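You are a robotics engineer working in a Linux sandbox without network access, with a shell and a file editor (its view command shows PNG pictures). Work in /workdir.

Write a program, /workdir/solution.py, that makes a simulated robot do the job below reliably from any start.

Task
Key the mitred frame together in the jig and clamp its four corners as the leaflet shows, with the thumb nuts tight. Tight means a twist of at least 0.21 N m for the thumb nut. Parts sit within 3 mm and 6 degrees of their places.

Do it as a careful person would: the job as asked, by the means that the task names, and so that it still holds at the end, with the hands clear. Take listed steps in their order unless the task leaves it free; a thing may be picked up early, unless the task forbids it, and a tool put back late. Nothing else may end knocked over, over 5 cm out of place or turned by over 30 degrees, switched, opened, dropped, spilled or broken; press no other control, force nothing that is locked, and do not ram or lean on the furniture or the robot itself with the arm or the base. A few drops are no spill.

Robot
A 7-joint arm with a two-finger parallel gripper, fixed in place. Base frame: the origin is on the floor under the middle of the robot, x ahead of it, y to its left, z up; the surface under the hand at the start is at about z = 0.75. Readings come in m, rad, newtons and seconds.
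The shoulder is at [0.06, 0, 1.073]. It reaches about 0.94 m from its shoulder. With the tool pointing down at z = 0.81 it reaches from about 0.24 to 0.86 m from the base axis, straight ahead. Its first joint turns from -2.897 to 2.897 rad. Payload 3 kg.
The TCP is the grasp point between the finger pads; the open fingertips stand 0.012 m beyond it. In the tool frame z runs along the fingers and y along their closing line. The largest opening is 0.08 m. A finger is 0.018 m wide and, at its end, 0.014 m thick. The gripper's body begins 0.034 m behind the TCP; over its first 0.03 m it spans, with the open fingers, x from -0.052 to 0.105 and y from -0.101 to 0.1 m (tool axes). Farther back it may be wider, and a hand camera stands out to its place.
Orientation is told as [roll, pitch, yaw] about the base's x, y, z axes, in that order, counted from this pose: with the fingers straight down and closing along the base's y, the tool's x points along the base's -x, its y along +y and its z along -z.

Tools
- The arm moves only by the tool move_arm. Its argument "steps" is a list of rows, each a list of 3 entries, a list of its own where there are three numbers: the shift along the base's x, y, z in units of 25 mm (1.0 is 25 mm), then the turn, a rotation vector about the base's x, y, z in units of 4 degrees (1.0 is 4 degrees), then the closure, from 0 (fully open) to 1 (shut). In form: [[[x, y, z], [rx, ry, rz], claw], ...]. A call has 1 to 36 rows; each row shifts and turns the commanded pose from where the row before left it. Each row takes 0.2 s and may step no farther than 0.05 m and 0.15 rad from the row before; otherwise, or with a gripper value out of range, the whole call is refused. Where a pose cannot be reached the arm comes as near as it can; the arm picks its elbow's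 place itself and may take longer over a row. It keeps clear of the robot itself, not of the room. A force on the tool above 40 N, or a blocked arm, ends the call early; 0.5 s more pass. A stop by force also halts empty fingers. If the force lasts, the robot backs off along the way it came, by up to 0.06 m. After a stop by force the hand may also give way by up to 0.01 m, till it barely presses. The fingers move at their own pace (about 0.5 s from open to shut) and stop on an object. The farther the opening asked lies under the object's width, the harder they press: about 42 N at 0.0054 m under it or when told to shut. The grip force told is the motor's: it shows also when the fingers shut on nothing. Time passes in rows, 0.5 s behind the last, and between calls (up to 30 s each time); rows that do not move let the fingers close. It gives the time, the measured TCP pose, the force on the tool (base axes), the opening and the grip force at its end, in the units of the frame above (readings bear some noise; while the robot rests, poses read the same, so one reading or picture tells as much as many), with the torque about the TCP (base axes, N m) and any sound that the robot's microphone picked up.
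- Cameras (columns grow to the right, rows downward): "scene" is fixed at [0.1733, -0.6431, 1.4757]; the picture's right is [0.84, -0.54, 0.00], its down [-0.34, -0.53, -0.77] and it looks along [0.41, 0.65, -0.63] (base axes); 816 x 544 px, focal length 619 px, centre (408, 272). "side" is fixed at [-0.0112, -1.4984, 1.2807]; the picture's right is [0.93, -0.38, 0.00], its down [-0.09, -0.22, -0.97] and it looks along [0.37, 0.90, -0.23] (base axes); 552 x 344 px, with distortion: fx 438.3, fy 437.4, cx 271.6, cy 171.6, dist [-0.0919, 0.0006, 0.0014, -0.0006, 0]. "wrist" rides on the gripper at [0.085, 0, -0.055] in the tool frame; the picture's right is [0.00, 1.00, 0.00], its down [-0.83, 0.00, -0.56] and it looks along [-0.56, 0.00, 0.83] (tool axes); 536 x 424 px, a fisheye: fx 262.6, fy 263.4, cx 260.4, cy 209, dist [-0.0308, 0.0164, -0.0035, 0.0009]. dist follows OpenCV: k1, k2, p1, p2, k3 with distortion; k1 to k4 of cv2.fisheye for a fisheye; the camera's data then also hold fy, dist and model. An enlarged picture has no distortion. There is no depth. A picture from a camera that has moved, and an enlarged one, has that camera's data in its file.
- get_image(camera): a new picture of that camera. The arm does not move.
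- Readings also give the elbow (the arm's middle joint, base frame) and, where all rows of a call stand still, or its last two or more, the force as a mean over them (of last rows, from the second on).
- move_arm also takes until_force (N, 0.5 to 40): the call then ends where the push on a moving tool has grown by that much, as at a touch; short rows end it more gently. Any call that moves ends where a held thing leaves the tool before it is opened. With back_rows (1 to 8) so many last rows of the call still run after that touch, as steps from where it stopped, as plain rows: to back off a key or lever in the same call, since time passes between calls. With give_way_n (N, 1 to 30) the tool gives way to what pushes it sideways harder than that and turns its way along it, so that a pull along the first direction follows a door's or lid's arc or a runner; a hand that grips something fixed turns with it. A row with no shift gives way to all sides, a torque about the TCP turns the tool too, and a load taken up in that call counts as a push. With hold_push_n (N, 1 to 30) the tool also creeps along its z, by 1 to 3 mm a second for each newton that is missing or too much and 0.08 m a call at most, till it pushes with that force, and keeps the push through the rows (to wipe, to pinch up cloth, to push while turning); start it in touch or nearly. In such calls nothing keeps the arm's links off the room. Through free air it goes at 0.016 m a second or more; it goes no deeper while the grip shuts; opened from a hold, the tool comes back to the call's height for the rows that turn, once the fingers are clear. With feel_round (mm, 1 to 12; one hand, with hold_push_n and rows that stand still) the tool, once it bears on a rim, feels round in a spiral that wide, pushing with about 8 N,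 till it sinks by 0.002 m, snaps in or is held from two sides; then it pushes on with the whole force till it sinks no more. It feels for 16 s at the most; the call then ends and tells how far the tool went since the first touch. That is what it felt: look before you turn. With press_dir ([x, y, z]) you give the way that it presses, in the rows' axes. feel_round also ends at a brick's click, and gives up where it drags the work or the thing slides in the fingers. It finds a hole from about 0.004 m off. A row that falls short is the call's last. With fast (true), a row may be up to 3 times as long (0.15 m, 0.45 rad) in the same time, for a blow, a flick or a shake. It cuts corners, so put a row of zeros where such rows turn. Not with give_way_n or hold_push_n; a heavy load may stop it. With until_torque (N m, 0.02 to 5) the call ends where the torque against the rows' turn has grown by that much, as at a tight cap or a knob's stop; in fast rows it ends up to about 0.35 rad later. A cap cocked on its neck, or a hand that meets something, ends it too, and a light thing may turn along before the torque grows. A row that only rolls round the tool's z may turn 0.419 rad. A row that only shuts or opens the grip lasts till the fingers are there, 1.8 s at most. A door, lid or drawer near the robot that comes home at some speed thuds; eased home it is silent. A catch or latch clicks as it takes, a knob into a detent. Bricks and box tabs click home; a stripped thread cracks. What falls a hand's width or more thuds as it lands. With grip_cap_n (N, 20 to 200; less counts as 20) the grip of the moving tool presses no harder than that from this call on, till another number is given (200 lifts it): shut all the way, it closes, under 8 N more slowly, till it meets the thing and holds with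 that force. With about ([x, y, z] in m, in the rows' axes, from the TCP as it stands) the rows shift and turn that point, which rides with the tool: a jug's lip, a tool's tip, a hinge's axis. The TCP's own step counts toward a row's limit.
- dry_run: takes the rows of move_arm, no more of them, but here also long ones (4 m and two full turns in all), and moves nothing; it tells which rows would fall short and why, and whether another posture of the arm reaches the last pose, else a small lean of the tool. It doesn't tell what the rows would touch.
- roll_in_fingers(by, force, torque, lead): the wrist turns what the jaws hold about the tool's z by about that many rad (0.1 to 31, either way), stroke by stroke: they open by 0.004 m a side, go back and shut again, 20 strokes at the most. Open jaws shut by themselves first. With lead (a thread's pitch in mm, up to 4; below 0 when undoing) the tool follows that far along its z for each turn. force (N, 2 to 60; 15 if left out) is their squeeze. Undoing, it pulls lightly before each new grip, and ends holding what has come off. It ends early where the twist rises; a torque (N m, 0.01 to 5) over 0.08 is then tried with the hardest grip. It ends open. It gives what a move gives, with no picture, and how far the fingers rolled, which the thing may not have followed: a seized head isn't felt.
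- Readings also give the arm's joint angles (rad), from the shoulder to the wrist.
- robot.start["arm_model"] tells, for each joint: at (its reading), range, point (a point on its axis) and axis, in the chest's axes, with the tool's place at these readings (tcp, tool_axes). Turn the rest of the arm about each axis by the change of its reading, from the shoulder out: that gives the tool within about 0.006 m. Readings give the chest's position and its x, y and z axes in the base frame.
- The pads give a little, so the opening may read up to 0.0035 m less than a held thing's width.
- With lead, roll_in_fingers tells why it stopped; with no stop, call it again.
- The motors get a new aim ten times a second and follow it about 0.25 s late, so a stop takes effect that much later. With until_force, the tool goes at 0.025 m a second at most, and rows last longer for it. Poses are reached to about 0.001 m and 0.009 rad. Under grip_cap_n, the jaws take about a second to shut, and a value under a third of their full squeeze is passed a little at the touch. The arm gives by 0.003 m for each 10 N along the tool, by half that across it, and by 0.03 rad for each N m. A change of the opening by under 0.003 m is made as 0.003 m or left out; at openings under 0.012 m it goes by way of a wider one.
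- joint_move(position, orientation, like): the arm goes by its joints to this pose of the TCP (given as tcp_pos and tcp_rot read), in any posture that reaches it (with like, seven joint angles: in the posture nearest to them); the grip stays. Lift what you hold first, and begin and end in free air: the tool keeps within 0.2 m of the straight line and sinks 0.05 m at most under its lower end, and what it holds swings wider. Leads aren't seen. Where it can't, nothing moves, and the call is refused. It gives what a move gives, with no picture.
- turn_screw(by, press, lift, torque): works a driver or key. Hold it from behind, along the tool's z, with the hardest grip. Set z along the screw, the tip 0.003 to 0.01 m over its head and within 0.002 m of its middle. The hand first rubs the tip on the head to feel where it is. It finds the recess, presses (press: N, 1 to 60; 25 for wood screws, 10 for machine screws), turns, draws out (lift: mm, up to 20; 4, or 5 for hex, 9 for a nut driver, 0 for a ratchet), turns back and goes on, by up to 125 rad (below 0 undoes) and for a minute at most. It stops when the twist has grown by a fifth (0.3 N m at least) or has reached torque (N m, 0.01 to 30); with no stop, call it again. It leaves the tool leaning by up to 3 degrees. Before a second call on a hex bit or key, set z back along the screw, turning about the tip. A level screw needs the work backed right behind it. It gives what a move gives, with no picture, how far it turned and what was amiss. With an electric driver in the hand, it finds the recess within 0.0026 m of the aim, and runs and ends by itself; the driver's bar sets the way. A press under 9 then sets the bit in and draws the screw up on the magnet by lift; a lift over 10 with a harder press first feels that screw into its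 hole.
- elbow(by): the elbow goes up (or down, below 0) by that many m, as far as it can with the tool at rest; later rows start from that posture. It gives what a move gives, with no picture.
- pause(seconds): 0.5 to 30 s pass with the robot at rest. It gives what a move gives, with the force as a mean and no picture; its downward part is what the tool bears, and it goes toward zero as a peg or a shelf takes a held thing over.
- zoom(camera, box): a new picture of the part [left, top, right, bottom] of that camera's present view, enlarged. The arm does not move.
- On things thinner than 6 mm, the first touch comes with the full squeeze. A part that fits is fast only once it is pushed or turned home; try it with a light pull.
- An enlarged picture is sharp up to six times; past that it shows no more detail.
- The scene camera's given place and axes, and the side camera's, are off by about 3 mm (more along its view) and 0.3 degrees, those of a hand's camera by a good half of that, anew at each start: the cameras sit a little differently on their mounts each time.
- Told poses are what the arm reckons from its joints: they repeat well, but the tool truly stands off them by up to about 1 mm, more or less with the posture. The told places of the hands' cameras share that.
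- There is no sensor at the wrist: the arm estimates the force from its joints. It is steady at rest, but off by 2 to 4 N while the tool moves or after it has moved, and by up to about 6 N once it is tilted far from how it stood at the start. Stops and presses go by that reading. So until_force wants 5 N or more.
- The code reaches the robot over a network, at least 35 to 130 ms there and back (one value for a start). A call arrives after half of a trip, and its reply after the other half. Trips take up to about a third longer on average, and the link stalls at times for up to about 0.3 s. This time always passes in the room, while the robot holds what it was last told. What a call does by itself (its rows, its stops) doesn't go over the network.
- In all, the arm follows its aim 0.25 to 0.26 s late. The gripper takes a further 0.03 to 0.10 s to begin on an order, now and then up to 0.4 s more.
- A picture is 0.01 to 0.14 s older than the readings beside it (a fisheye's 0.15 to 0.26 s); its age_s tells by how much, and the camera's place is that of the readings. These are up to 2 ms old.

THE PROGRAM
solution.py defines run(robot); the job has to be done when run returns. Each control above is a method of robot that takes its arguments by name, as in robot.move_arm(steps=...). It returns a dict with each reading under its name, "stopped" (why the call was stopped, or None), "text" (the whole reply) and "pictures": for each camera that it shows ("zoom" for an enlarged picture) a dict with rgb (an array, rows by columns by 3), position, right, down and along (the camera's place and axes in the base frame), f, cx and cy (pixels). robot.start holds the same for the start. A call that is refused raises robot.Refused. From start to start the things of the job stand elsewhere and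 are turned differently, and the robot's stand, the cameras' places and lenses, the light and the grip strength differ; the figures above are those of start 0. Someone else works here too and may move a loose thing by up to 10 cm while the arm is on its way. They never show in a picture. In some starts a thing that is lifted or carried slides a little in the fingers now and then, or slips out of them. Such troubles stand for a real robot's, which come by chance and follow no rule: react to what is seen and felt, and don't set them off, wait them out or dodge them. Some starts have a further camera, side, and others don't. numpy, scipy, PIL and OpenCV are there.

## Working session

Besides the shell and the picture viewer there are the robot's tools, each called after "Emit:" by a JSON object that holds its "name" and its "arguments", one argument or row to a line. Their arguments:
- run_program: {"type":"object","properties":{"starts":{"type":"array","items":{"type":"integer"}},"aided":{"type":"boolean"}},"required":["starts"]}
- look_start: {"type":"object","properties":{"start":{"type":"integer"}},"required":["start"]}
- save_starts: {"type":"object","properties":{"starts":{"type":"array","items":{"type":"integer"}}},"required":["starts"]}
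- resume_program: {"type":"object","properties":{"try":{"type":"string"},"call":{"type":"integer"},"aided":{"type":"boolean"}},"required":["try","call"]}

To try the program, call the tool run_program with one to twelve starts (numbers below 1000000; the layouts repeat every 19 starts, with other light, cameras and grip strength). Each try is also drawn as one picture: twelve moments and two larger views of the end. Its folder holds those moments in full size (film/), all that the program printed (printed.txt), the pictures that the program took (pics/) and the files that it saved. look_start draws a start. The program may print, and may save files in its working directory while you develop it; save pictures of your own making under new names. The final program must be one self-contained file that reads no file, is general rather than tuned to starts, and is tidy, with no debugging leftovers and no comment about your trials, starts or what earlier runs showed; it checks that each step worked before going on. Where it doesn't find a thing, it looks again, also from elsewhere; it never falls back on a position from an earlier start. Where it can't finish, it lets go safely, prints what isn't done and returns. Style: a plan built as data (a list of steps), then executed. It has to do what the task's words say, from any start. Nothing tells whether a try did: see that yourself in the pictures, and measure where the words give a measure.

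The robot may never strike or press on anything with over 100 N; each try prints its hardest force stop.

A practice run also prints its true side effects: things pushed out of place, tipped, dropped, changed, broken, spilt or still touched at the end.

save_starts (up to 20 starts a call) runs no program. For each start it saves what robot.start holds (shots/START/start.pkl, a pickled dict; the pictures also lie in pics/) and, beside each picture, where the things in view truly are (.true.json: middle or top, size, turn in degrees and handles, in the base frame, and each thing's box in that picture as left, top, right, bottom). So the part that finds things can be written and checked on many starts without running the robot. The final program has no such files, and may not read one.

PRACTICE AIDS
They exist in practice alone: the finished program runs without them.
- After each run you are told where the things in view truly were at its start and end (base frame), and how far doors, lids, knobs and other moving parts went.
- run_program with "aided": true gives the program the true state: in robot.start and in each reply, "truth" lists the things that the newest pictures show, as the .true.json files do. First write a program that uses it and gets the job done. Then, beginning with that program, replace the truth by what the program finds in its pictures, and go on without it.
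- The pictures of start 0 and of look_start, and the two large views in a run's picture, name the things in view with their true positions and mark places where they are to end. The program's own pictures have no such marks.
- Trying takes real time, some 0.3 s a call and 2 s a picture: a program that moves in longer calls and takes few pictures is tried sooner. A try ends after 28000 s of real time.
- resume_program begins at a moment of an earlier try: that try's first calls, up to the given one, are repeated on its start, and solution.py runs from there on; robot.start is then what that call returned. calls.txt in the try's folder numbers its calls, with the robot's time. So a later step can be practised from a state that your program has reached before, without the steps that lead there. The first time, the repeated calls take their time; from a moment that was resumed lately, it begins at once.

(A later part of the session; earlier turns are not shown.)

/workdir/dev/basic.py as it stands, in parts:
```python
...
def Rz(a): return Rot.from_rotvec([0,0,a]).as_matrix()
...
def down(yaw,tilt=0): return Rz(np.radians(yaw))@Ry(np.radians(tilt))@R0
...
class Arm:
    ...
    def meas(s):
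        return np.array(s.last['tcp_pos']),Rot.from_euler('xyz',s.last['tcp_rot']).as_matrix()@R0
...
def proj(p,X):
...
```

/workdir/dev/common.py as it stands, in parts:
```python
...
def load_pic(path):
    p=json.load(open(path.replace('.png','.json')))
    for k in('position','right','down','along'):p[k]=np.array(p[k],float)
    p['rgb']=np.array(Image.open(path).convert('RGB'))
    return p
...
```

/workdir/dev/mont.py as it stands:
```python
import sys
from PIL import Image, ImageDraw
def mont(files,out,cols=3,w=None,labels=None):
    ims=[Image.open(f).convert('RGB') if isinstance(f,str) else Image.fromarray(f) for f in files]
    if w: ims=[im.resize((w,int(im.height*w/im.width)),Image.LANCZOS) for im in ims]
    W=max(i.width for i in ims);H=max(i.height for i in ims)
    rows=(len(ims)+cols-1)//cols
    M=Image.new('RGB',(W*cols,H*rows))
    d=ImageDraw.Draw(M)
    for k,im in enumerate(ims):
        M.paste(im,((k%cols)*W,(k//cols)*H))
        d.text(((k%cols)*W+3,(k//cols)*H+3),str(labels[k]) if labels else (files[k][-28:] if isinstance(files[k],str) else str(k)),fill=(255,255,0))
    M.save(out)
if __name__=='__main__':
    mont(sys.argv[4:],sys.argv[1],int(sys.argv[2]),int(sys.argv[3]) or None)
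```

Emit:
{"name": "run_program", "arguments": {
  "starts": [0],
  "aided": true
}}

```text
start 0: the program ran to its end; ended at 70 s after 110 calls; force stops 0; side effects: none; picture: runs/005_start0/film.png
truly, at the start (base frame, m): long mitred moulding middle [0.689, 0.378, 0.759], turned -178.0 degrees; short mitred moulding middle [0.673, 0.509, 0.759], turned -1.0 degrees; long mitred moulding middle [0.53, 0.446, 0.759], turned 0.0 degrees; short mitred moulding middle [0.542, 0.643, 0.759], turned -60.0 degrees; butterfly key middle [0.785, -0.172, 0.764], turned -18.0 degrees; corner hold-down middle [0.466, 0.051, 0.765], turned 53.0 degrees; butterfly key middle [0.694, -0.059, 0.764], turned -19.0 degrees; corner hold-down middle [0.632, -0.181, 0.765], turned -99.0 degrees; butterfly key middle [0.617, -0.291, 0.764], turned 16.0 degrees; corner hold-down middle [0.825, -0.299, 0.765], turned 36.0 degrees; butterfly key middle [0.566, -0.36, 0.764], turned -126.0 degrees; corner hold-down middle [0.365, -0.149, 0.765], turned 28.0 degrees; thumb nut middle [0.689, -0.278, 0.759], turned 9.0 degrees; thumb nut middle [0.714, -0.143, 0.759], turned 171.0 degrees; thumb nut middle [0.545, -0.077, 0.759], turned 111.0 degrees; thumb nut middle [0.476, -0.19, 0.759], turned 15.0 degrees
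truly, at the end (base frame, m): long mitred moulding middle [0.689, 0.378, 0.759], turned -178.0 degrees; short mitred moulding middle [0.673, 0.509, 0.759], turned -1.0 degrees; long mitred moulding middle [0.53, 0.446, 0.759], turned 0.0 degrees; short mitred moulding middle [0.542, 0.643, 0.759], turned -60.0 degrees; butterfly key middle [0.785, -0.172, 0.764], turned -18.0 degrees; corner hold-down middle [0.466, 0.051, 0.765], turned 53.0 degrees; butterfly key middle [0.694, -0.059, 0.764], turned -19.0 degrees; corner hold-down middle [0.632, -0.181, 0.765], turned -99.0 degrees; butterfly key middle [0.617, -0.291, 0.764], turned 16.0 degrees; corner hold-down middle [0.825, -0.299, 0.765], turned 36.0 degrees; butterfly key middle [0.566, -0.36, 0.764], turned -126.0 degrees; corner hold-down middle [0.365, -0.149, 0.765], turned 28.0 degrees; thumb nut middle [0.689, -0.278, 0.759], turned 9.0 degrees; thumb nut middle [0.714, -0.143, 0.759], turned 171.0 degrees; thumb nut middle [0.545, -0.077, 0.759], turned 111.0 degrees; thumb nut middle [0.476, -0.19, 0.759], turned 15.0 degrees
197, 0.428, 0.051, 1.948, -0.031, 0.771, 0.271] | joints allow a turn about the tool's z of: [2.443, -4.538]
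     err mm [ 0.1  0.  -0.4] deg [-0.11  0.29 -0.23]
CAM cal err mm [ 0.25 -0.06  0.08] mrad [-2.3  4.5 -3.8] | read [ 0.1  0.  -0.4] [-2.  5. -4.] ['stopped', 'text', 'taken', 'truth', 'pictures']
  zoom [ 93.  39. 428. 304.] real 0.5 1.10 times; it has an f, cx and cy of its own {'position': array([0.5745, 0.1508, 0.955 ]), 'right': array([ 0.0043,  1.    , -0.0025]), 'down': array([ 0.8293, -0.0022,  0.5587]), 'along': array([ 0.5587, -0.0045, -0.8293]), 'f': 289.0, 'cx': 267.6, 'cy': 338.3, 'age_s': 0.231, 'rgb': (536, 536, 3)}
  move 15 {} real 0.9 [] time_s: 66.1 | tcp_pos: [0.6601, 0.1504, 0.8996] | tcp_rot: [0.001, 0.002, 1.567] | contact_force: [-1.3, 0.5, 0.5] | mean force: [-1.2, 0.57, 0.33] | wrist_torque: [-0.09, -0.06, 0.06] | gripper_width: 0.0798 | gripper_force: 0.0 | joint angles: [-0.045, 0.445, 0.309, 1.95, -0.192, 0.777, -1.196] | joints allow a turn about the tool's z of: [4.014, -2.967]
     err mm [ 0.1  0.4 -0.4] deg [-0.11  0.06 -0.22]
CAM cal err mm [-0.21  1.63 -0.21] mrad [-3.1 -0.2 -4.3] | read [ 0.1  0.4 -0.4] [-2.   1.  -3.8] ['stopped', 'text', 'taken', 'truth', 'pictures']
  zoom [ 86.  32. 421. 297.] real 0.5 1.08 times; it has an f, cx and cy of its own {'position': array([0.659 , 0.0658, 0.9546]), 'right': array([-1.0e+00,  4.9e-03, -4.0e-04]), 'down': array([0.0038, 0.8286, 0.5599]), 'along': array([ 0.003 ,  0.5599, -0.8286]), 'f': 282.7, 'cx': 284.1, 'cy': 352.1, 'age_s': 0.229, 'rgb': (536, 536, 3)}
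  move 15 {} real 0.9 [] time_s: 70.0 | tcp_pos: [0.6409, 0.1504, 0.9001] | tcp_rot: [-0.003, 0.002, 3.14] | contact_force: [2.0, 0.5, -1.9] | mean force: [1.56, 0.4, -1.26] | wrist_torque: [0.0, 0.31, 0.03] | gripper_width: 0.0798 | gripper_force: 0.1 | joint angles: [-0.283, 0.442, 0.559, 2.019, -0.328, 0.766, -2.669] | joints allow a turn about the tool's z of: [5.061, -1.396]
     err mm [0.9 0.4 0.1] deg [ 0.17 -0.11 -0.09]
CAM cal err mm [-0.62  1.05  0.15] mrad [ 2.7 -1.4 -2.2] | read [0.9 0.4 0.1] [ 3.  -2.  -1.6] ['stopped', 'text', 'taken', 'truth', 'pictures']
  zoom [ 94.   2. 429. 267.] real 0.5 0.97 times; it has an f, cx and cy of its own {'position': array([0.7253, 0.1503, 0.9548]), 'right': array([-0.0027, -1.    , -0.0029]), 'down': array([-8.276e-01,  6.000e-04,  5.613e-01]), 'along': array([-0.5613,  0.0039, -0.8276]), 'f': 255.4, 'cx': 265.2, 'cy': 399.5, 'age_s': 0.205, 'rgb': (536, 536, 3)}
```

```bash
cd /workdir/runs/005_start0; grep -E "^CAM|^DRY" printed.txt | sed -e "s/\['stopped.*//" | cut -c1-420; grep CAM printed.txt | head -1; grep -E "gripper_width: 0.0[0-6]|width: 0.0 " printed.txt | cut -c1-250;  ls pics | grep zoom.png | tr '\n' ' '; python3 ../../dev/mont.py ../../viz/a.png 3 0 $(ls pics/*zoom.png | head -8)
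```

```text
CAM arrive err mm [ 0.14 -0.24 -0.59] mrad [-0.7  3.   0. ] | read [-0.1  0.3 -1.1] [0. 4. 0.] 
CAM pause err mm [ 0.19 -0.44 -0.32] mrad [-0.7  2.1  0. ] | read [-0.1  0.  -0.7] [0. 2. 0.] 
CAM x+.2 err mm [-0.01 -0.44 -0.31] mrad [-0.7  2.   0. ] | read [-0.3  0.  -0.8] [0. 2. 0.] 
CAM x+.2 err mm [-0.21 -0.44 -0.32] mrad [-0.7  2.1  0. ] | read [-0.5  0.  -0.8] [0. 2. 0.] 
CAM x+.2 err mm [-0.12 -0.03 -0.33] mrad [-0.8  2.3  0.2] | read [-0.4  0.5 -0.8] [0. 2. 0.] 
CAM x+.2 err mm [-0.21 -0.04 -0.21] mrad [-0.7  2.   0. ] | read [-0.5  0.4 -0.6] [0. 2. 0.] 
CAM x-.2 err mm [-0.01 -0.04 -0.22] mrad [-0.7  2.1  0. ] | read [-0.3  0.4 -0.6] [0. 2. 0.] 
CAM x-.2 err mm [ 0.19 -0.04 -0.21] mrad [-0.7  2.   0. ] | read [-0.1  0.4 -0.6] [0. 2. 0.] 
CAM x-.2 err mm [ 0.39 -0.04 -0.22] mrad [-0.7  2.1  0. ] | read [ 0.1  0.4 -0.6] [0. 2. 0.] 
CAM x-.2 err mm [ 0.59 -0.04 -0.22] mrad [-0.7  2.1  0. ] | read [ 0.3  0.4 -0.6] [0. 2. 0.] 
CAM y+.3 err mm [ 0.59 -0.34 -0.22] mrad [-0.7  2.1  0. ] | read [ 0.3  0.1 -0.6] [0. 2. 0.] 
CAM y+.3 err mm [-0.5   0.18 -0.3 ] mrad [-0.8  1.9  0.3] | read [-0.3  0.2 -0.5] [0. 2. 0.] 
CAM y+.3 err mm [-0.51 -0.24 -0.31] mrad [-0.8  2.   0.2] | read [-0.3 -0.2 -0.5] [0. 2. 0.] 
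CAM y+.3 err mm [ 0.3   0.36 -0.4 ] mrad [-0.7  1.9  0.1] | read [-0.2  0.7 -0.6] [0. 2. 0.] 
CAM yaw+2 err mm [ 0.31  0.35 -0.28] mrad [-0.6  1.7 -2. ] | read [-0.1  0.6 -0.5] [-0.  2. -2.] 
CAM yaw+2 err mm [ 0.31  0.35 -0.29] mrad [-0.6  1.8 -4. ] | read [-0.1  0.6 -0.6] [-0.  2. -4.] 
CAM yaw+2 err mm [ 0.08  0.37 -0.33] mrad [-0.6  2.3  3.4] | read [-0.1  0.6 -0.6] [-0.  2.  5.] 
CAM yaw+2 err mm [ 0.08  0.43 -0.33] mrad [-0.6  2.3  1. ] | read [-0.1  0.6 -0.6] [-0.  2.  1.] 
CAM yaw-2 err mm [ 0.08  0.43 -0.33] mrad [-0.6  2.3  3. ] | read [-0.1  0.6 -0.6] [-0.  2.  3.] 
CAM yaw-2 err mm [ 0.08  0.43 -0.33] mrad [-0.6  2.3  5. ] | read [-0.1  0.6 -0.6] [-0.  2.  5.] 
CAM yaw-2 err mm [ 0.1   0.34 -0.19] mrad [-0.5  1.8 -2.3] | read [-0.1  0.7 -0.6] [-0.  2. -2.] 
CAM yaw-2 err mm [ 0.1   0.25 -0.29] mrad [-0.6  1.8 -0. ] | read [-0.1  0.6 -0.6] [-0.  2. -0.] 
CAM pitch+2 err mm [ 0.1   0.25 -0.29] mrad [-0.6 -0.2 -0. ] | read [-0.1  0.6 -0.6] [-0.  0. -0.] 
CAM pitch+2 err mm [ 0.1   0.25 -0.29] mrad [-0.6 -2.2 -0. ] | read [-0.1  0.6 -0.6] [-0. -2. -0.] 
CAM pitch+2 err mm [ 0.1   0.25 -0.29] mrad [-0.7 -4.2 -0.1] | read [-0.1  0.6 -0.6] [-0. -4. -0.] 
CAM z-10 err mm [-0.16  0.36 -0.45] mrad [-0.5 -1.2  0.1] | read [-0.2  0.6 -0.4] [-0. -2. -0.] 
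CAM z-10 err mm [ 0.07  0.56 -0.1 ] mrad [-0.8 -1.8  0.2] | read [-0.1  0.5 -0.1] [-0. -2. -0.] 
CAM z-10 err mm [ 0.06  0.43 -0.02] mrad [-1.  -1.6 -0.1] | read [-0.2  0.7  0.1] [-0. -1. -0.] 
CAM zero err mm [-0.05  0.43 -0.23] mrad [-1.  -1.4 -0.1] | read [-0.4  0.7 -0.4] [-0. -1. -0.] 
CAM zero err mm [-0.05  0.43 -0.23] mrad [-0.9 -1.5 -0. ] | read [-0.4  0.7 -0.3] [-0. -3. -0.] 
CAM hand err mm [-0.82 -0.19 -0.43] mrad [ 2.7 -1.8  4. ] | read [-0.7  0.4 -0.3] [ 5.1 -3.2  3.5] 
CAM hand err mm [ 0.16  1.34 -0.5 ] mrad [ 1.8 -2.2  1.2] | read [ 0.1  0.9 -0.3] [ 3.4 -2.1  3.7] 
CAM grip err mm [ 0.14  1.24 -0.5 ] mrad [ 1.8 -2.4 -1.1] | read [ 0.1  0.8 -0.3] [ 2.  -2.5 -0.3] 
CAM grip err mm [ 0.14  1.24 -0.5 ] mrad [ 1.8 -2.4 -1.1] | read [ 0.1  0.8 -0.3] [ 2.  -2.5 -0.3] 
CAM grip err mm [ 0.14  1.24 -0.5 ] mrad [ 1.8 -2.4 -1.1] | read [ 0.1  0.7 -0.3] [ 2.  -2.5 -0.3] 
DRY 0.86 0 0 {'stopped': None, 'text': 'every row is in reach', 'every row is in reach': '', 'truth': [{'name': 'long mitred moulding', 'centre': [0.689, 0.378, 0.759], 'size': [0.24, 0.036, 0.018], 'yaw': -178.0, 'tilt': 0, 'foot_top_z': [0.75, 0.768]}, {'name': 'short mitred moulding', 'centre': [0.673, 0.509, 0.759], 'size': [0.18, 0.036, 0.018], 'yaw': -1.0, 'tilt': 0, 'foot_top_z': [0.75, 0.768]}, {'name': 'long
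DRY 0.88 -10 0 {'stopped': None, 'text': 'every row is in reach', 'every row is in reach': '', 'truth': [{'name': 'long mitred moulding', 'centre': [0.689, 0.378, 0.759], 'size': [0.24, 0.036, 0.018], 'yaw': -178.0, 'tilt': 0, 'foot_top_z': [0.75, 0.768]}, {'name': 'short mitred moulding', 'centre': [0.673, 0.509, 0.759], 'size': [0.18, 0.036, 0.018], 'yaw': -1.0, 'tilt': 0, 'foot_top_z': [0.75, 0.768]}, {'name': 'lo
DRY 0.9 -20 0 {'stopped': None, 'text': 'every row is in reach', 'every row is in reach': '', 'truth': [{'name': 'long mitred moulding', 'centre': [0.689, 0.378, 0.759], 'size': [0.24, 0.036, 0.018], 'yaw': -178.0, 'tilt': 0, 'foot_top_z': [0.75, 0.768]}, {'name': 'short mitred moulding', 'centre': [0.673, 0.509, 0.759], 'size': [0.18, 0.036, 0.018], 'yaw': -1.0, 'tilt': 0, 'foot_top_z': [0.75, 0.768]}, {'name': 'lon
DRY 0.92 20 180 {'stopped': None, 'text': 'every row is in reach', 'every row is in reach': '', 'truth': [{'name': 'long mitred moulding', 'centre': [0.689, 0.378, 0.759], 'size': [0.24, 0.036, 0.018], 'yaw': -178.0, 'tilt': 0, 'foot_top_z': [0.75, 0.768]}, {'name': 'short mitred moulding', 'centre': [0.673, 0.509, 0.759], 'size': [0.18, 0.036, 0.018], 'yaw': -1.0, 'tilt': 0, 'foot_top_z': [0.75, 0.768]}, {'name': 'l
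DRY 0.94 35 180 {'stopped': None, 'text': 'every row is in reach', 'every row is in reach': '', 'truth': [{'name': 'long mitred moulding', 'centre': [0.689, 0.378, 0.759], 'size': [0.24, 0.036, 0.018], 'yaw': -178.0, 'tilt': 0, 'foot_top_z': [0.75, 0.768]}, {'name': 'short mitred moulding', 'centre': [0.673, 0.509, 0.759], 'size': [0.18, 0.036, 0.018], 'yaw': -1.0, 'tilt': 0, 'foot_top_z': [0.75, 0.768]}, {'name': 'l
DRY 0.95 45 180 {'stopped': None, 'text': 'every row is in reach', 'every row is in reach': '', 'truth': [{'name': 'long mitred moulding', 'centre': [0.689, 0.378, 0.759], 'size': [0.24, 0.036, 0.018], 'yaw': -178.0, 'tilt': 0, 'foot_top_z': [0.75, 0.768]}, {'name': 'short mitred moulding', 'centre': [0.673, 0.509, 0.759], 'size': [0.18, 0.036, 0.018], 'yaw': -1.0, 'tilt': 0, 'foot_top_z': [0.75, 0.768]}, {'name': 'l
DRY 0.955 50 180 {'stopped': None, 'text': 'every row is in reach', 'every row is in reach': '', 'truth': [{'name': 'long mitred moulding', 'centre': [0.689, 0.378, 0.759], 'size': [0.24, 0.036, 0.018], 'yaw': -178.0, 'tilt': 0, 'foot_top_z': [0.75, 0.768]}, {'name': 'short mitred moulding', 'centre': [0.673, 0.509, 0.759], 'size': [0.18, 0.036, 0.018], 'yaw': -1.0, 'tilt': 0, 'foot_top_z': [0.75, 0.768]}, {'name': '
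CAM cal err mm [-0.77  0.81  0.36] mrad [-1.8 -2.9 -1.4] | read [-0.8  1.2 -0.3] [-1.9 -2.9 -0.7] 
CAM cal err mm [ 0.39  0.28 -1.14] mrad [-3.4  1.3  3.2] | read [ 0.   0.4 -0.6] [-2.7  1.7  3.3] 
CAM cal err mm [ 0.12  0.44 -0.34] mrad [-2.6 -2.3  0.1] | read [ 0.   0.6 -0.3] [-2. -2. -0.] 
CAM cal err mm [-0.09  0.09  0.07] mrad [ 0.9  0.5 -2.7] | read [-0.1  0.  -0.3] [-0. -0. -2.] 
CAM cal err mm [-1.16 -0.8  -0.03] mrad [0.  6.7 0.3] | read [ 0.   0.  -0.4] [ 0.   7.  -0.2] 
CAM cal err mm [ 0.25 -0.06  0.08] mrad [-2.3  4.5 -3.8] | read [ 0.1  0.  -0.4] [-2.  5. -4.] 
CAM cal err mm [-0.21  1.63 -0.21] mrad [-3.1 -0.2 -4.3] | read [ 0.1  0.4 -0.4] [-2.   1.  -3.8] 
CAM cal err mm [-0.62  1.05  0.15] mrad [ 2.7 -1.4 -2.2] | read [0.9 0.4 0.1] [ 3.  -2.  -1.6] 
CAM arrive err mm [ 0.14 -0.24 -0.59] mrad [-0.7  3.   0. ] | read [-0.1  0.3 -1.1] [0. 4. 0.] ['stopped', 'text', 'taken', 'truth', 'pictures']
  move 1 {} real 0.3 [] time_s: 38.4 | tcp_pos: [0.4501, -0.2092, 0.9997] | tcp_rot: [-0.001, -0.003, 1.005] | contact_force: [-1.2, 1.4, -0.7] | mean force: [-1.16, 1.38, -0.63] | wrist_torque: [-0.04, 0.02, -0.14] | gripper_width: 0.04 | gripper_fo
  move 1 {} real 0.3 [] time_s: 39.7 | tcp_pos: [0.4501, -0.2092, 0.9997] | tcp_rot: [-0.001, -0.003, 1.005] | contact_force: [-1.1, 1.4, -0.6] | mean force: [-1.16, 1.38, -0.63] | wrist_torque: [-0.04, 0.03, -0.13] | gripper_width: 0.024 | gripper_f
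  move 1 {} real 0.3 [] time_s: 41.0 | tcp_pos: [0.4501, -0.2093, 0.9997] | tcp_rot: [-0.001, -0.003, 1.005] | contact_force: [-1.2, 1.4, -0.6] | mean force: [-1.16, 1.39, -0.63] | wrist_torque: [-0.04, 0.02, -0.14] | gripper_width: 0.0 | gripper_for
068_zoom.png 069_zoom.png 073_zoom.png 074_zoom.png 077_zoom.png 081_zoom.png 084_zoom.png 085_zoom.png 097_zoom.png 100_zoom.png 104_zoom.png 107_zoom.png 111_zoom.png 114_zoom.png 118_zoom.png 121_zoom.png 
```

View /workdir/viz/a.png

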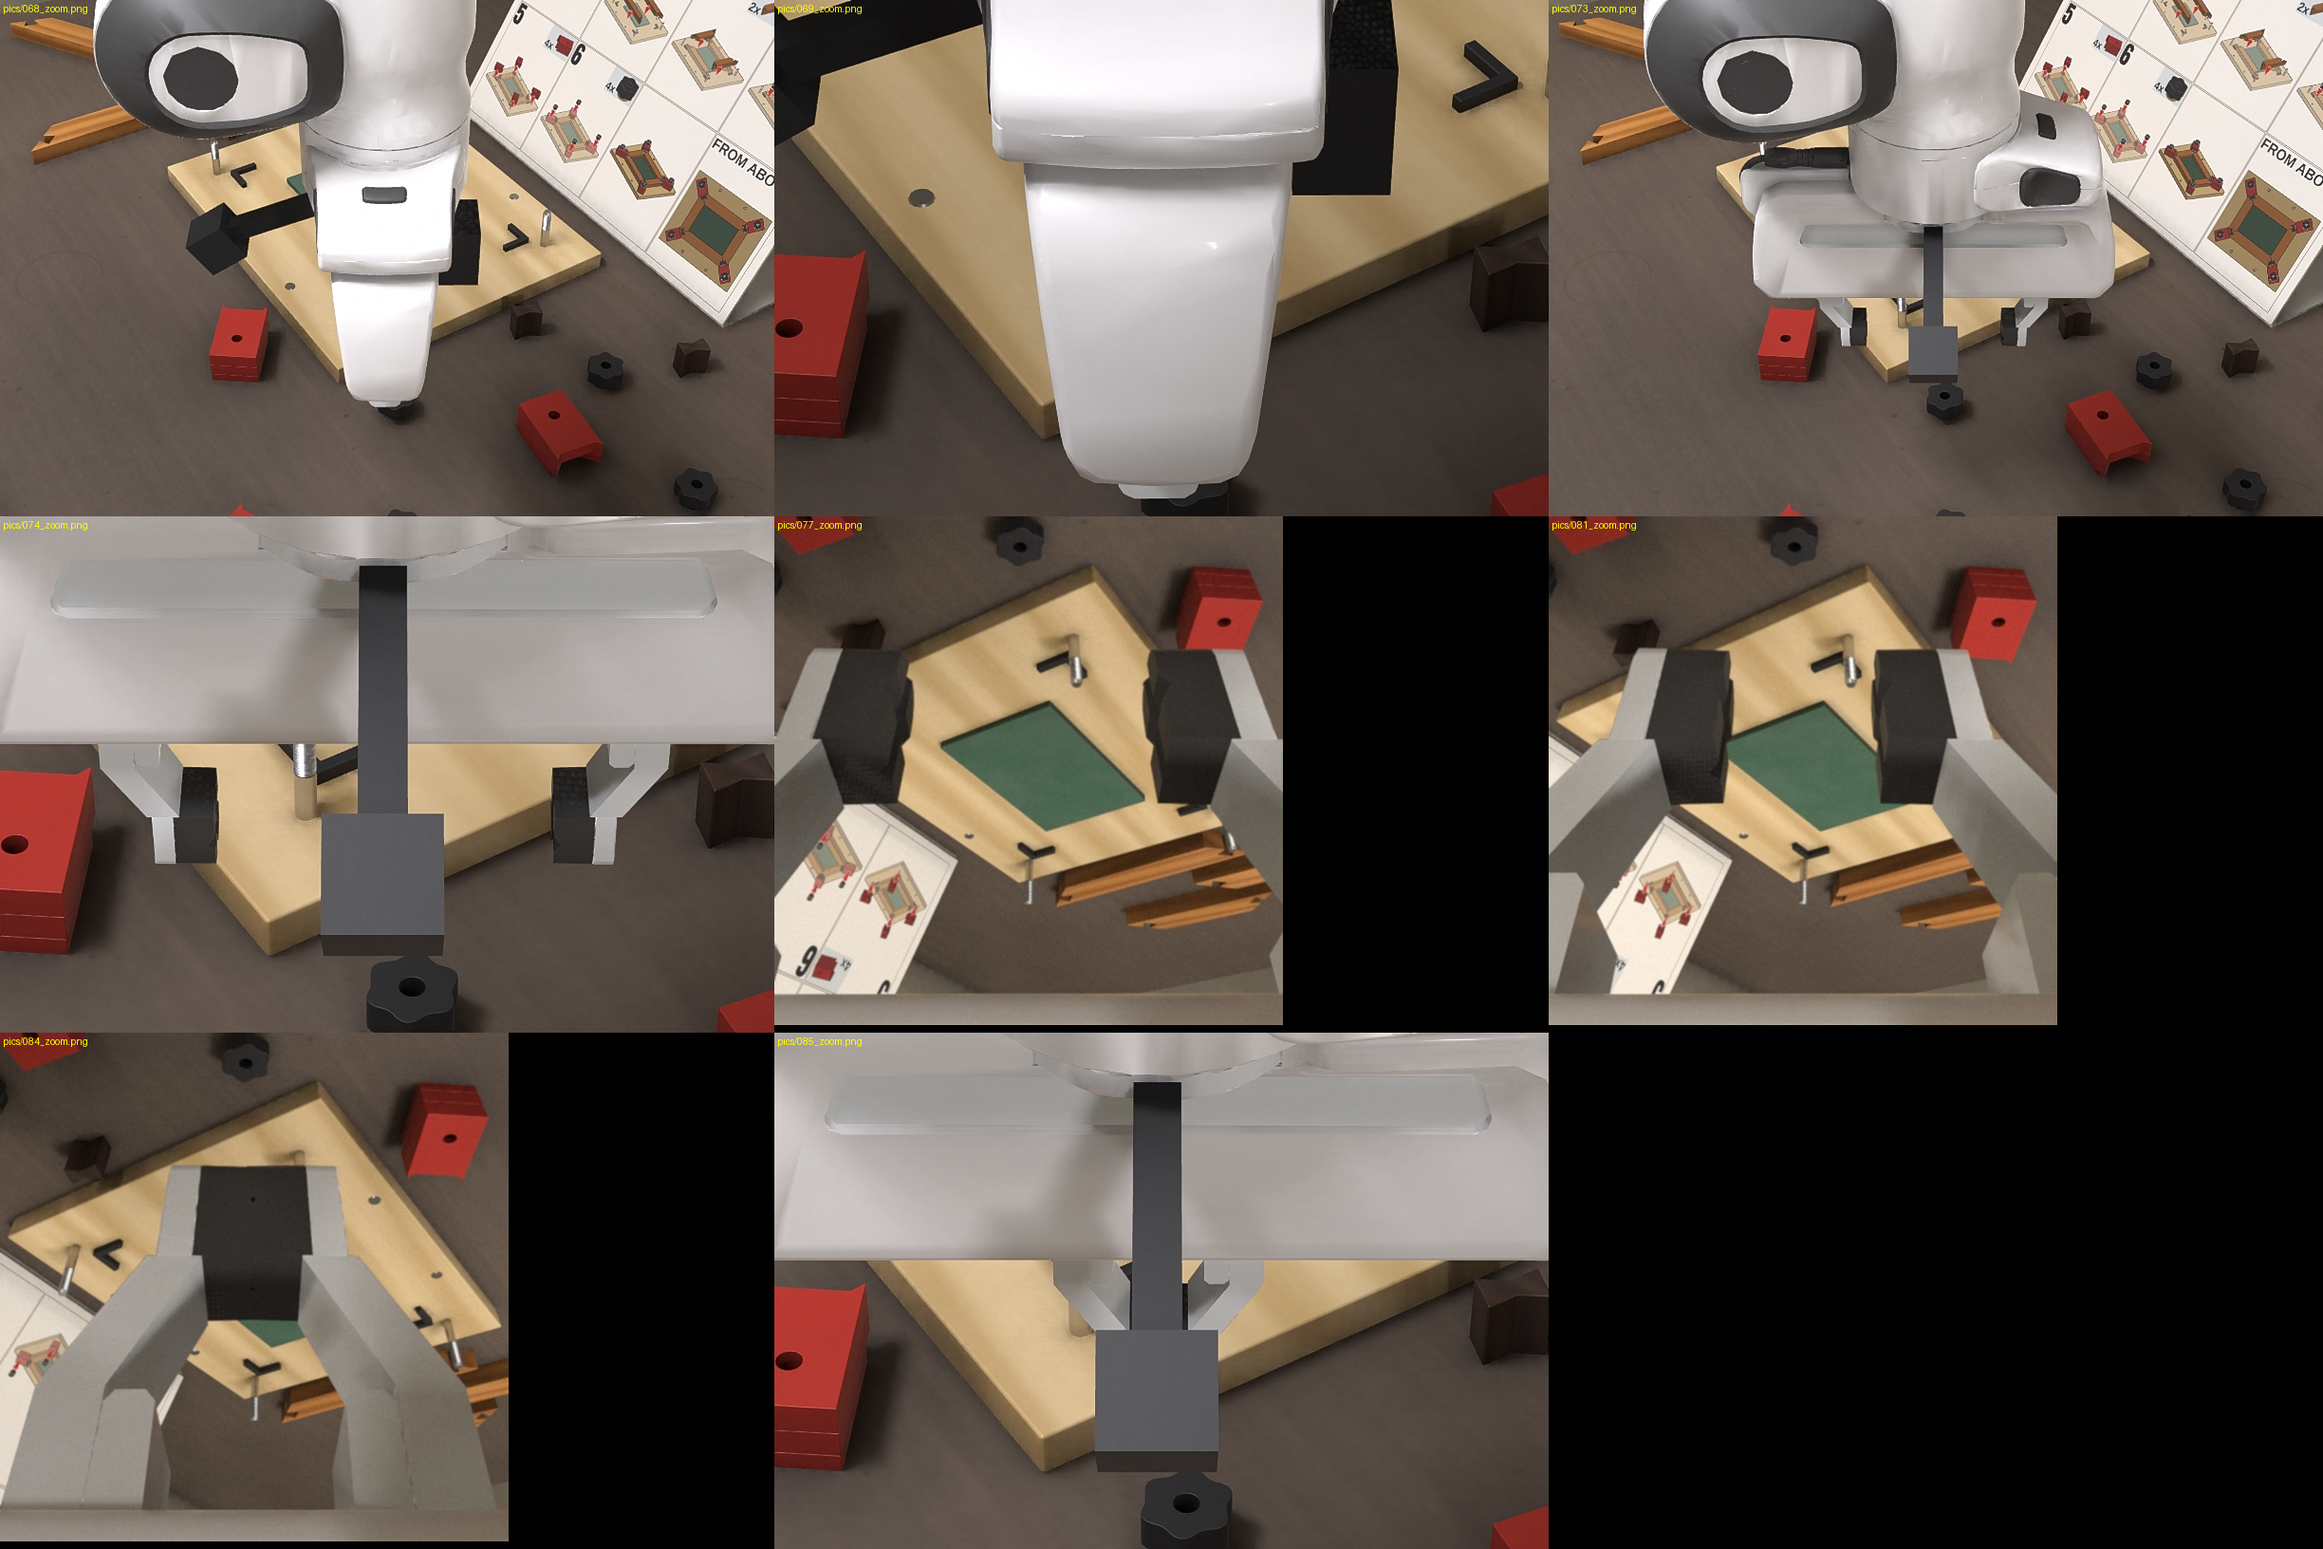

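```bash
cd /workdir/dev; cat > m2.py <<'EOF'
from v1 import *
import glob,re
np.set_printoptions(precision=2,suppress=True,linewidth=160)
d='/workdir/runs/005_start0/'
fs=sorted(glob.glob(d+'pics/*wrist.png'))[1:31]
L=[l for l in open(d+'printed.txt')]
reads=[];Q=[]
for l in L:
    m=re.search(r'tcp_pos: (\[.*?\]) \| tcp_rot: (\[.*?\]).*joint angles: (\[.*?\])',l)
    if m:last=[eval(g) for g in m.groups()]
    if l.startswith('CAM'):reads.append(last)
P=[load_pic(f) for f in fs]
g0=cv2.cvtColor(P[1]['rgb'],cv2.COLOR_RGB2GRAY)
mask=np.zeros_like(g0);mask[10:255,60:480]=255
pts=cv2.goodFeaturesToTrack(g0,80,0.02,8,mask=mask)
def rays(p,u):
    a=(u[:,0]+.5-p['cx'])/p['f'];b=(u[:,1]+.5-p['cy'])/p['fy'];td=np.hypot(a,b);th=td.copy();k=p['dist']
    for _ in range(8):th=td/(1+k[0]*th**2+k[1]*th**4+k[2]*th**6+k[3]*th**8)
    return np.c_[a/td*np.sin(th),b/td*np.sin(th),np.cos(th)]@np.array([p['right'],p['down'],p['along']])
r=rays(P[1],pts[:,0]);X=P[1]['position']+r*((0.771-P[1]['position'][2])/r[:,2:])
ok=(abs(X[:,0]-0.663)<0.15)&(abs(X[:,1]-0.15)<0.18);pts=pts[ok];X=X[ok];print(len(X))
from scipy.optimize import least_squares
for i,p in enumerate(P[:25]):
    q,st,_=cv2.calcOpticalFlowPyrLK(g0,cv2.cvtColor(p['rgb'],cv2.COLOR_RGB2GRAY),pts,None,winSize=(15,15))
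    def f(x):
        pp=dict(p);pp['position']=p['position']+x*1e-3;return (proj(pp,X)-q[:,0]-.5).ravel()
    s=least_squares(f,np.zeros(3),loss='soft_l1',f_scale=0.1)
    print(i,'told cam move',(p['position']-P[1]['position'])*1e3,'true-told',s.x,'res %.2f'%np.median(abs(s.fun)),'tcp',(np.array(reads[i][0])-reads[2][0])*1e3,reads[i][2])
EOF
python3 m2.py
```

```text
31
0 told cam move [ 0.   0.2 -0.2] true-told [-0.32  0.19 -0.14] res 0.12 tcp [ 0.   0.3 -0.3] [0.159, 0.319, 0.024, 2.225, -0.014, 0.602, 0.192]
1 told cam move [0. 0. 0.] true-told [-0.    0.01  0.  ] res 0.00 tcp [ 0.   0.3 -0.3] [0.159, 0.319, 0.024, 2.225, -0.014, 0.602, 0.192]
2 told cam move [0. 0. 0.] true-told [-0.   -0.01  0.  ] res 0.14 tcp [0. 0. 0.] [0.159, 0.318, 0.024, 2.225, -0.014, 0.6, 0.192]
3 told cam move [0. 0. 0.] true-told [-0.    0.02  0.01] res 0.05 tcp [0. 0. 0.] [0.159, 0.318, 0.024, 2.225, -0.014, 0.6, 0.192]
4 told cam move [0.3 0.4 0. ] true-told [ 0.11  0.31 -0.13] res 0.55 tcp [0.3 0.5 0. ] [0.159, 0.319, 0.024, 2.224, -0.014, 0.602, 0.192]
5 told cam move [0.4 0.4 0.1] true-told [-0.03  0.02  0.04] res 0.21 tcp [0.4 0.4 0.2] [0.159, 0.318, 0.024, 2.224, -0.014, 0.6, 0.192]
6 told cam move [0.4 0.4 0.1] true-told [-0.04  0.07  0.05] res 0.44 tcp [0.4 0.4 0.2] [0.159, 0.318, 0.024, 2.224, -0.014, 0.6, 0.192]
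7 told cam move [0.4 0.4 0.1] true-told [-0.06 -0.04  0.06] res 0.18 tcp [0.4 0.4 0.2] [0.159, 0.318, 0.024, 2.224, -0.014, 0.6, 0.192]
8 told cam move [0.4 0.4 0.1] true-told [-0.01 -0.13 -0.02] res 0.39 tcp [0.4 0.4 0.2] [0.159, 0.318, 0.024, 2.224, -0.014, 0.6, 0.192]
9 told cam move [0.4 0.4 0.1] true-told [-0.05 -0.09  0.06] res 0.14 tcp [0.4 0.4 0.2] [0.159, 0.318, 0.024, 2.224, -0.014, 0.6, 0.192]
10 told cam move [0.4 0.4 0.1] true-told [-0.06 -0.07  0.09] res 0.14 tcp [0.4 0.4 0.2] [0.159, 0.318, 0.024, 2.224, -0.014, 0.6, 0.192]
11 told cam move [-0.7  1.2  0. ] true-told [ 0.21 -0.2   0.08] res 0.10 tcp [-0.2  0.8  0.3] [0.161, 0.316, 0.024, 2.227, -0.014, 0.6, 0.194]
12 told cam move [-0.7  1.1  0. ] true-told [ 0.23 -0.12  0.01] res 0.09 tcp [-0.2  0.7  0.3] [0.161, 0.316, 0.024, 2.227, -0.014, 0.6, 0.194]
13 told cam move [ 0.1  2.  -0.1] true-told [-0.12 -0.15  0.14] res 0.15 tcp [-0.1  1.9  0.2] [0.161, 0.318, 0.024, 2.224, -0.014, 0.602, 0.195]
14 told cam move [0.1 2.  0. ] true-told [-0.05 -0.19  0.  ] res 0.09 tcp [0.  1.8 0.3] [0.161, 0.318, 0.024, 2.224, -0.014, 0.6, 0.195]
15 told cam move [0.1 2.  0. ] true-told [-0.08 -0.16  0.04] res 0.17 tcp [0.  1.8 0.2] [0.161, 0.318, 0.024, 2.224, -0.014, 0.6, 0.195]
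16 told cam move [-0.1  1.2  0. ] true-told [ 0.19 -0.17  0.08] res 0.09 tcp [0.  1.8 0.2] [0.159, 0.318, 0.026, 2.224, -0.014, 0.6, 0.187]
17 told cam move [-0.1  1.3  0. ] true-told [ 0.21 -0.28  0.07] res 0.20 tcp [0.  1.8 0.2] [0.159, 0.318, 0.026, 2.224, -0.014, 0.6, 0.187]
18 told cam move [-0.1  1.3  0. ] true-told [ 0.18 -0.18  0.11] res 0.27 tcp [0.  1.8 0.2] [0.159, 0.318, 0.026, 2.224, -0.014, 0.6, 0.187]
19 told cam move [-0.1  1.3  0. ] true-told [ 0.18 -0.18  0.07] res 0.28 tcp [0.  1.8 0.2] [0.159, 0.318, 0.026, 2.224, -0.014, 0.6, 0.187]
20 told cam move [-0.1  2.   0.1] true-told [ 0.11 -0.06 -0.07] res 0.24 tcp [0.  1.9 0.2] [0.161, 0.318, 0.024, 2.224, -0.014, 0.6, 0.195]
21 told cam move [-0.1  1.9  0. ] true-told [ 0.14 -0.07  0.03] res 0.21 tcp [0.  1.8 0.2] [0.161, 0.318, 0.024, 2.224, -0.014, 0.6, 0.195]
22 told cam move [-0.1  1.9  0. ] true-told [ 0.01  0.04 -0.08] res 0.68 tcp [0.  1.8 0.2] [0.161, 0.318, 0.024, 2.224, -0.014, 0.6, 0.195]
23 told cam move [-0.1  1.9  0. ] true-told [ 0.13 -0.    0.04] res 0.22 tcp [0.  1.8 0.2] [0.161, 0.318, 0.024, 2.224, -0.014, 0.6, 0.195]
24 told cam move [-0.1  1.9  0. ] true-told [ 0.15 -0.08 -0.13] res 0.54 tcp [0.  1.8 0.2] [0.161, 0.318, 0.024, 2.224, -0.014, 0.6, 0.195]
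```

```bash
cd /workdir; cat > solution.py <<'EOF'
import sys;sys.path.insert(0,'/workdir/dev')
from basic import *
import io,contextlib
def run(robot):
    A=Arm(robot)
    def q(f,*a,**k):
        with contextlib.redirect_stdout(io.StringIO()):return f(*a,**k)
    def camyaw():
        p=robot.zoom(camera='wrist',box=[200,200,260,260])['pictures']['zoom'];return np.arctan2(-p['right'][0],p['right'][1])*1e3,p['position']
    P=np.array([0.6,0.1,0.87])
    q(A.go,P,down(0))
    out=[]
    for k in range(1,22):
        q(A.go,P,Rz(k*1e-3)@down(0));out.append((k,round(A.last['tcp_rot'][2]*1e3),round(float(camyaw()[0]),1),A.last['joint angles'][6]))
    print('yaw sweep',out);out=[]
    for k in range(0,14):
        A.p=P;R=Rz(k*1e-3)@down(0);rv=Rot.from_matrix(R@A.R.T).as_rotvec()
        q(A.rows,[[[0,0,0],[0,0,-0.5],0],[[0,0,0],[0,0,0],0],[[0,0,0],(np.degrees(rv)/4+[0,0,0.5]).tolist(),0]]);A.R=R
        out.append((k,round(A.last['tcp_rot'][2]*1e3),round(float(camyaw()[0]),1),A.last['joint angles'][6]))
    print('yaw back-off',out)
    q(A.go,P,down(0))
    for ax in(0,1):
        out=[];e=np.eye(3)[ax]
        for k in range(1,25):
            q(A.go,P+e*k*2e-4);out.append(tuple(np.round((A.meas()[0]-P)*1e3,1).tolist()))
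        print('sweep',ax,out);out=[]
        for k in range(0,14):
            T=P+e*k*2e-4;d=(T-A.p)/0.025
            q(A.rows,[[[0,0,0.3],[0,0,0],0],[d.tolist(),[0,0,0],0],[[0,0,-0.3],[0,0,0],0]]);A.p=T
            out.append(tuple(np.round((A.meas()[0]-T)*1e3,1).tolist()))
        print('via up',ax,out)
        q(A.go,P)
    out=[]
    for k in range(20):
        q(A.go,A.p+[0,0,-0.001]);out.append(tuple(np.round((A.meas()[0]-A.p)*1e3,1).tolist()+A.last['tcp_rot']))
    print('descend',out)
EOF
```

```text
(no output)
```

Emit:
{"name": "run_program", "arguments": {
  "starts": [0],
  "aided": true
}}

```text
start 0: the program ran to its end; ended at 135 s after 170 calls; force stops 0; side effects: none; picture: runs/006_start0/film.png
truly, at the start (base frame, m): long mitred moulding middle [0.689, 0.378, 0.759], turned -178.0 degrees; short mitred moulding middle [0.673, 0.509, 0.759], turned -1.0 degrees; long mitred moulding middle [0.53, 0.446, 0.759], turned 0.0 degrees; short mitred moulding middle [0.542, 0.643, 0.759], turned -60.0 degrees; butterfly key middle [0.785, -0.172, 0.764], turned -18.0 degrees; corner hold-down middle [0.466, 0.051, 0.765], turned 53.0 degrees; butterfly key middle [0.694, -0.059, 0.764], turned -19.0 degrees; corner hold-down middle [0.632, -0.181, 0.765], turned -99.0 degrees; butterfly key middle [0.617, -0.291, 0.764], turned 16.0 degrees; corner hold-down middle [0.825, -0.299, 0.765], turned 36.0 degrees; butterfly key middle [0.566, -0.36, 0.764], turned -126.0 degrees; corner hold-down middle [0.365, -0.149, 0.765], turned 28.0 degrees; thumb nut middle [0.689, -0.278, 0.759], turned 9.0 degrees; thumb nut middle [0.714, -0.143, 0.759], turned 171.0 degrees; thumb nut middle [0.545, -0.077, 0.759], turned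 111.0 degrees; thumb nut middle [0.476, -0.19, 0.759], turned 15.0 degrees
truly, at the end (base frame, m): long mitred moulding middle [0.689, 0.378, 0.759], turned -178.0 degrees; short mitred moulding middle [0.673, 0.509, 0.759], turned -1.0 degrees; long mitred moulding middle [0.53, 0.446, 0.759], turned 0.0 degrees; short mitred moulding middle [0.542, 0.643, 0.759], turned -60.0 degrees; butterfly key middle [0.785, -0.172, 0.764], turned -18.0 degrees; corner hold-down middle [0.466, 0.051, 0.765], turned 53.0 degrees; butterfly key middle [0.694, -0.059, 0.764], turned -19.0 degrees; corner hold-down middle [0.632, -0.181, 0.765], turned -99.0 degrees; butterfly key middle [0.617, -0.291, 0.764], turned 16.0 degrees; corner hold-down middle [0.825, -0.299, 0.765], turned 36.0 degrees; butterfly key middle [0.566, -0.36, 0.764], turned -126.0 degrees; corner hold-down middle [0.365, -0.149, 0.765], turned 28.0 degrees; thumb nut middle [0.689, -0.278, 0.759], turned 9.0 degrees; thumb nut middle [0.714, -0.143, 0.759], turned 171.0 degrees; thumb nut middle [0.545, -0.077, 0.759], turned 111.0 degrees; thumb nut middle [0.476, -0.19, 0.759], turned 15.0 degrees
ack-off [(0, 2, 1.4, 0.19), (1, 2, 0.5, 0.19), (2, 3, 2.5, 0.188), (3, 6, 5.2, 0.187), (4, 7, 5.4, 0.187), (5, 6, 4.2, 0.188), (6, 6, 4.4, 0.188), (7, 6, 5.2, 0.187), (8, 10, 8.7, 0.185), (9, 12, 11.0, 0.182), (10, 12, 11.3, 0.182), (11, 12, 10.3, 0.183), (12, 12, 10.7, 0.183), (13, 16, 14.2, 0.18)]
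sweep 0 [(0.0, 0.7, -1.0), (0.0, 0.7, -1.0), (0.0, 0.7, -1.0), (0.9, 0.1, -0.8), (0.9, 0.2, -0.8), (0.9, 0.2, -0.8), (0.9, 0.2, -0.8), (0.9, 0.2, -0.8), (1.7, 0.5, -0.6), (1.7, 0.5, -0.5), (1.7, 0.5, -0.5), (1.7, 0.5, -0.5), (2.3, 0.0, -0.6), (2.2, 0.3, -0.5), (2.2, 0.3, -0.5), (3.2, 0.4, -0.4), (3.3, 0.4, -0.3), (3.3, 0.4, -0.3), (3.3, 0.4, -0.3), (4.2, -0.4, -0.1), (4.1, -0.3, -0.2), (4.1, -0.3, -0.2), (4.5, 0.9, -0.2), (4.4, 0.2, 0.1)]
via up 0 [(-0.5, 0.7, -0.3), (0.0, -0.2, -0.3), (-0.4, 0.0, -0.7), (-0.2, 0.9, 0.0), (0.0, 0.7, 0.0), (-0.3, 0.8, -1.0), (-0.3, 0.5, -0.1), (-0.2, 0.0, -0.2), (-0.5, 0.1, -0.6), (-0.2, -0.1, -0.3), (-0.4, -0.1, 0.0), (-0.2, 0.9, 0.0), (0.5, 0.5, -0.1), (-0.1, 0.7, 0.1)]
sweep 1 [(-0.1, 0.3, 0.0), (-0.1, 0.3, 0.0), (-0.1, 0.8, -0.2), (-0.1, 0.7, -0.2), (-0.1, 0.7, -0.2), (0.4, 1.7, 0.0), (0.5, 1.7, 0.0), (0.5, 1.7, 0.0), (-0.3, 2.2, 0.1), (-0.3, 2.1, 0.0), (-0.3, 2.1, 0.1), (0.1, 3.2, -0.3), (0.2, 3.2, -0.3), (0.2, 3.2, -0.3), (0.2, 3.2, -0.2), (0.2, 3.2, -0.3), (0.2, 3.2, -0.3), (-0.3, 4.4, -0.2), (-0.2, 4.3, -0.2), (-0.2, 4.3, -0.2), (-0.2, 4.3, -0.2), (-0.2, 4.3, -0.2), (-0.2, 4.3, -0.2), (0.4, 5.4, -0.2)]
via up 1 [(-0.3, 0.1, -0.4), (-0.3, -0.1, -0.2), (0.2, 0.4, 0.1), (0.1, 0.2, 0.0), (0.1, 0.0, -0.3), (0.0, -0.2, -0.1), (-0.1, -0.3, -0.2), (0.3, 0.6, -0.2), (0.1, 0.3, -0.6), (0.1, 0.2, -0.4), (0.0, -0.0, -0.6), (-0.1, -0.1, -0.4), (0.0, 0.3, -0.3), (0.0, -0.0, -0.2)]
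descend [(-0.1, 0.3, -0.1, 0.0, 0.002, 0.005), (-0.3, 0.3, -0.1, 0.0, 0.002, 0.005), (-0.3, 0.6, -0.2, 0.0, 0.002, 0.005), (-0.2, 0.4, 0.0, 0.0, 0.002, 0.005), (-0.3, 0.7, -0.2, 0.0, 0.002, 0.005), (-0.3, 0.4, -0.3, 0.0, 0.002, 0.005), (-0.4, 0.5, -0.2, 0.0, 0.002, 0.005), (-0.4, 0.4, -0.1, 0.0, 0.002, 0.005), (-0.3, 0.7, -0.3, 0.0, 0.002, 0.005), (-0.2, 0.6, -0.2, 0.0, 0.002, 0.005), (-0.2, 0.4, -0.4, 0.0, 0.002, 0.005), (-0.2, 0.6, -0.5, 0.0, 0.002, 0.005), (-0.3, 0.5, -0.4, 0.0, 0.002, 0.005), (-0.4, 0.5, -0.7, 0.0, 0.002, 0.005), (-0.3, 0.6, -0.3, 0.0, 0.002, 0.005), (-0.3, 0.6, -0.4, 0.0, 0.002, 0.005), (-0.5, 0.5, -0.4, 0.0, 0.002, 0.005), (-0.3, 0.5, -0.5, 0.0, 0.002, 0.005), (-0.2, 0.9, -0.6, 0.0, 0.002, 0.005), (-0.3, 0.6, -0.4, 0.0, 0.002, 0.005)]
```

```bash
cd /workdir; head -2 runs/006_start0/printed.txt; rm -rf runs/006_start0/pics runs/003_start0; df -h /workdir | tail -1
```

```text
yaw sweep [(1, 0, -0.4, 0.192), (2, 0, -0.4, 0.192), (3, 0, -0.4, 0.192), (4, 0, -0.4, 0.192), (5, 0, -0.4, 0.192), (6, 9, 8.8, 0.183), (7, 9, 8.7, 0.183), (8, 9, 8.7, 0.183), (9, 9, 8.7, 0.183), (10, 9, 8.7, 0.183), (11, 9, 8.7, 0.183), (12, 9, 8.7, 0.183), (13, 9, 8.7, 0.183), (14, 17, 17.5, 0.175), (15, 17, 17.3, 0.176), (16, 17, 17.3, 0.176), (17, 17, 17.3, 0.176), (18, 17, 17.3, 0.176), (19, 17, 17.3, 0.176), (20, 17, 17.3, 0.176), (21, 17, 17.3, 0.176)]
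yaw back-off [(0, 2, 1.4, 0.19), (1, 2, 0.5, 0.19), (2, 3, 2.5, 0.188), (3, 6, 5.2, 0.187), (4, 7, 5.4, 0.187), (5, 6, 4.2, 0.188), (6, 6, 4.4, 0.188), (7, 6, 5.2, 0.187), (8, 10, 8.7, 0.185), (9, 12, 11.0, 0.182), (10, 12, 11.3, 0.182), (11, 12, 10.3, 0.183), (12, 12, 10.7, 0.183), (13, 16, 14.2, 0.18)]
/dev/vda        252G  1.5G   80G   2% /
```

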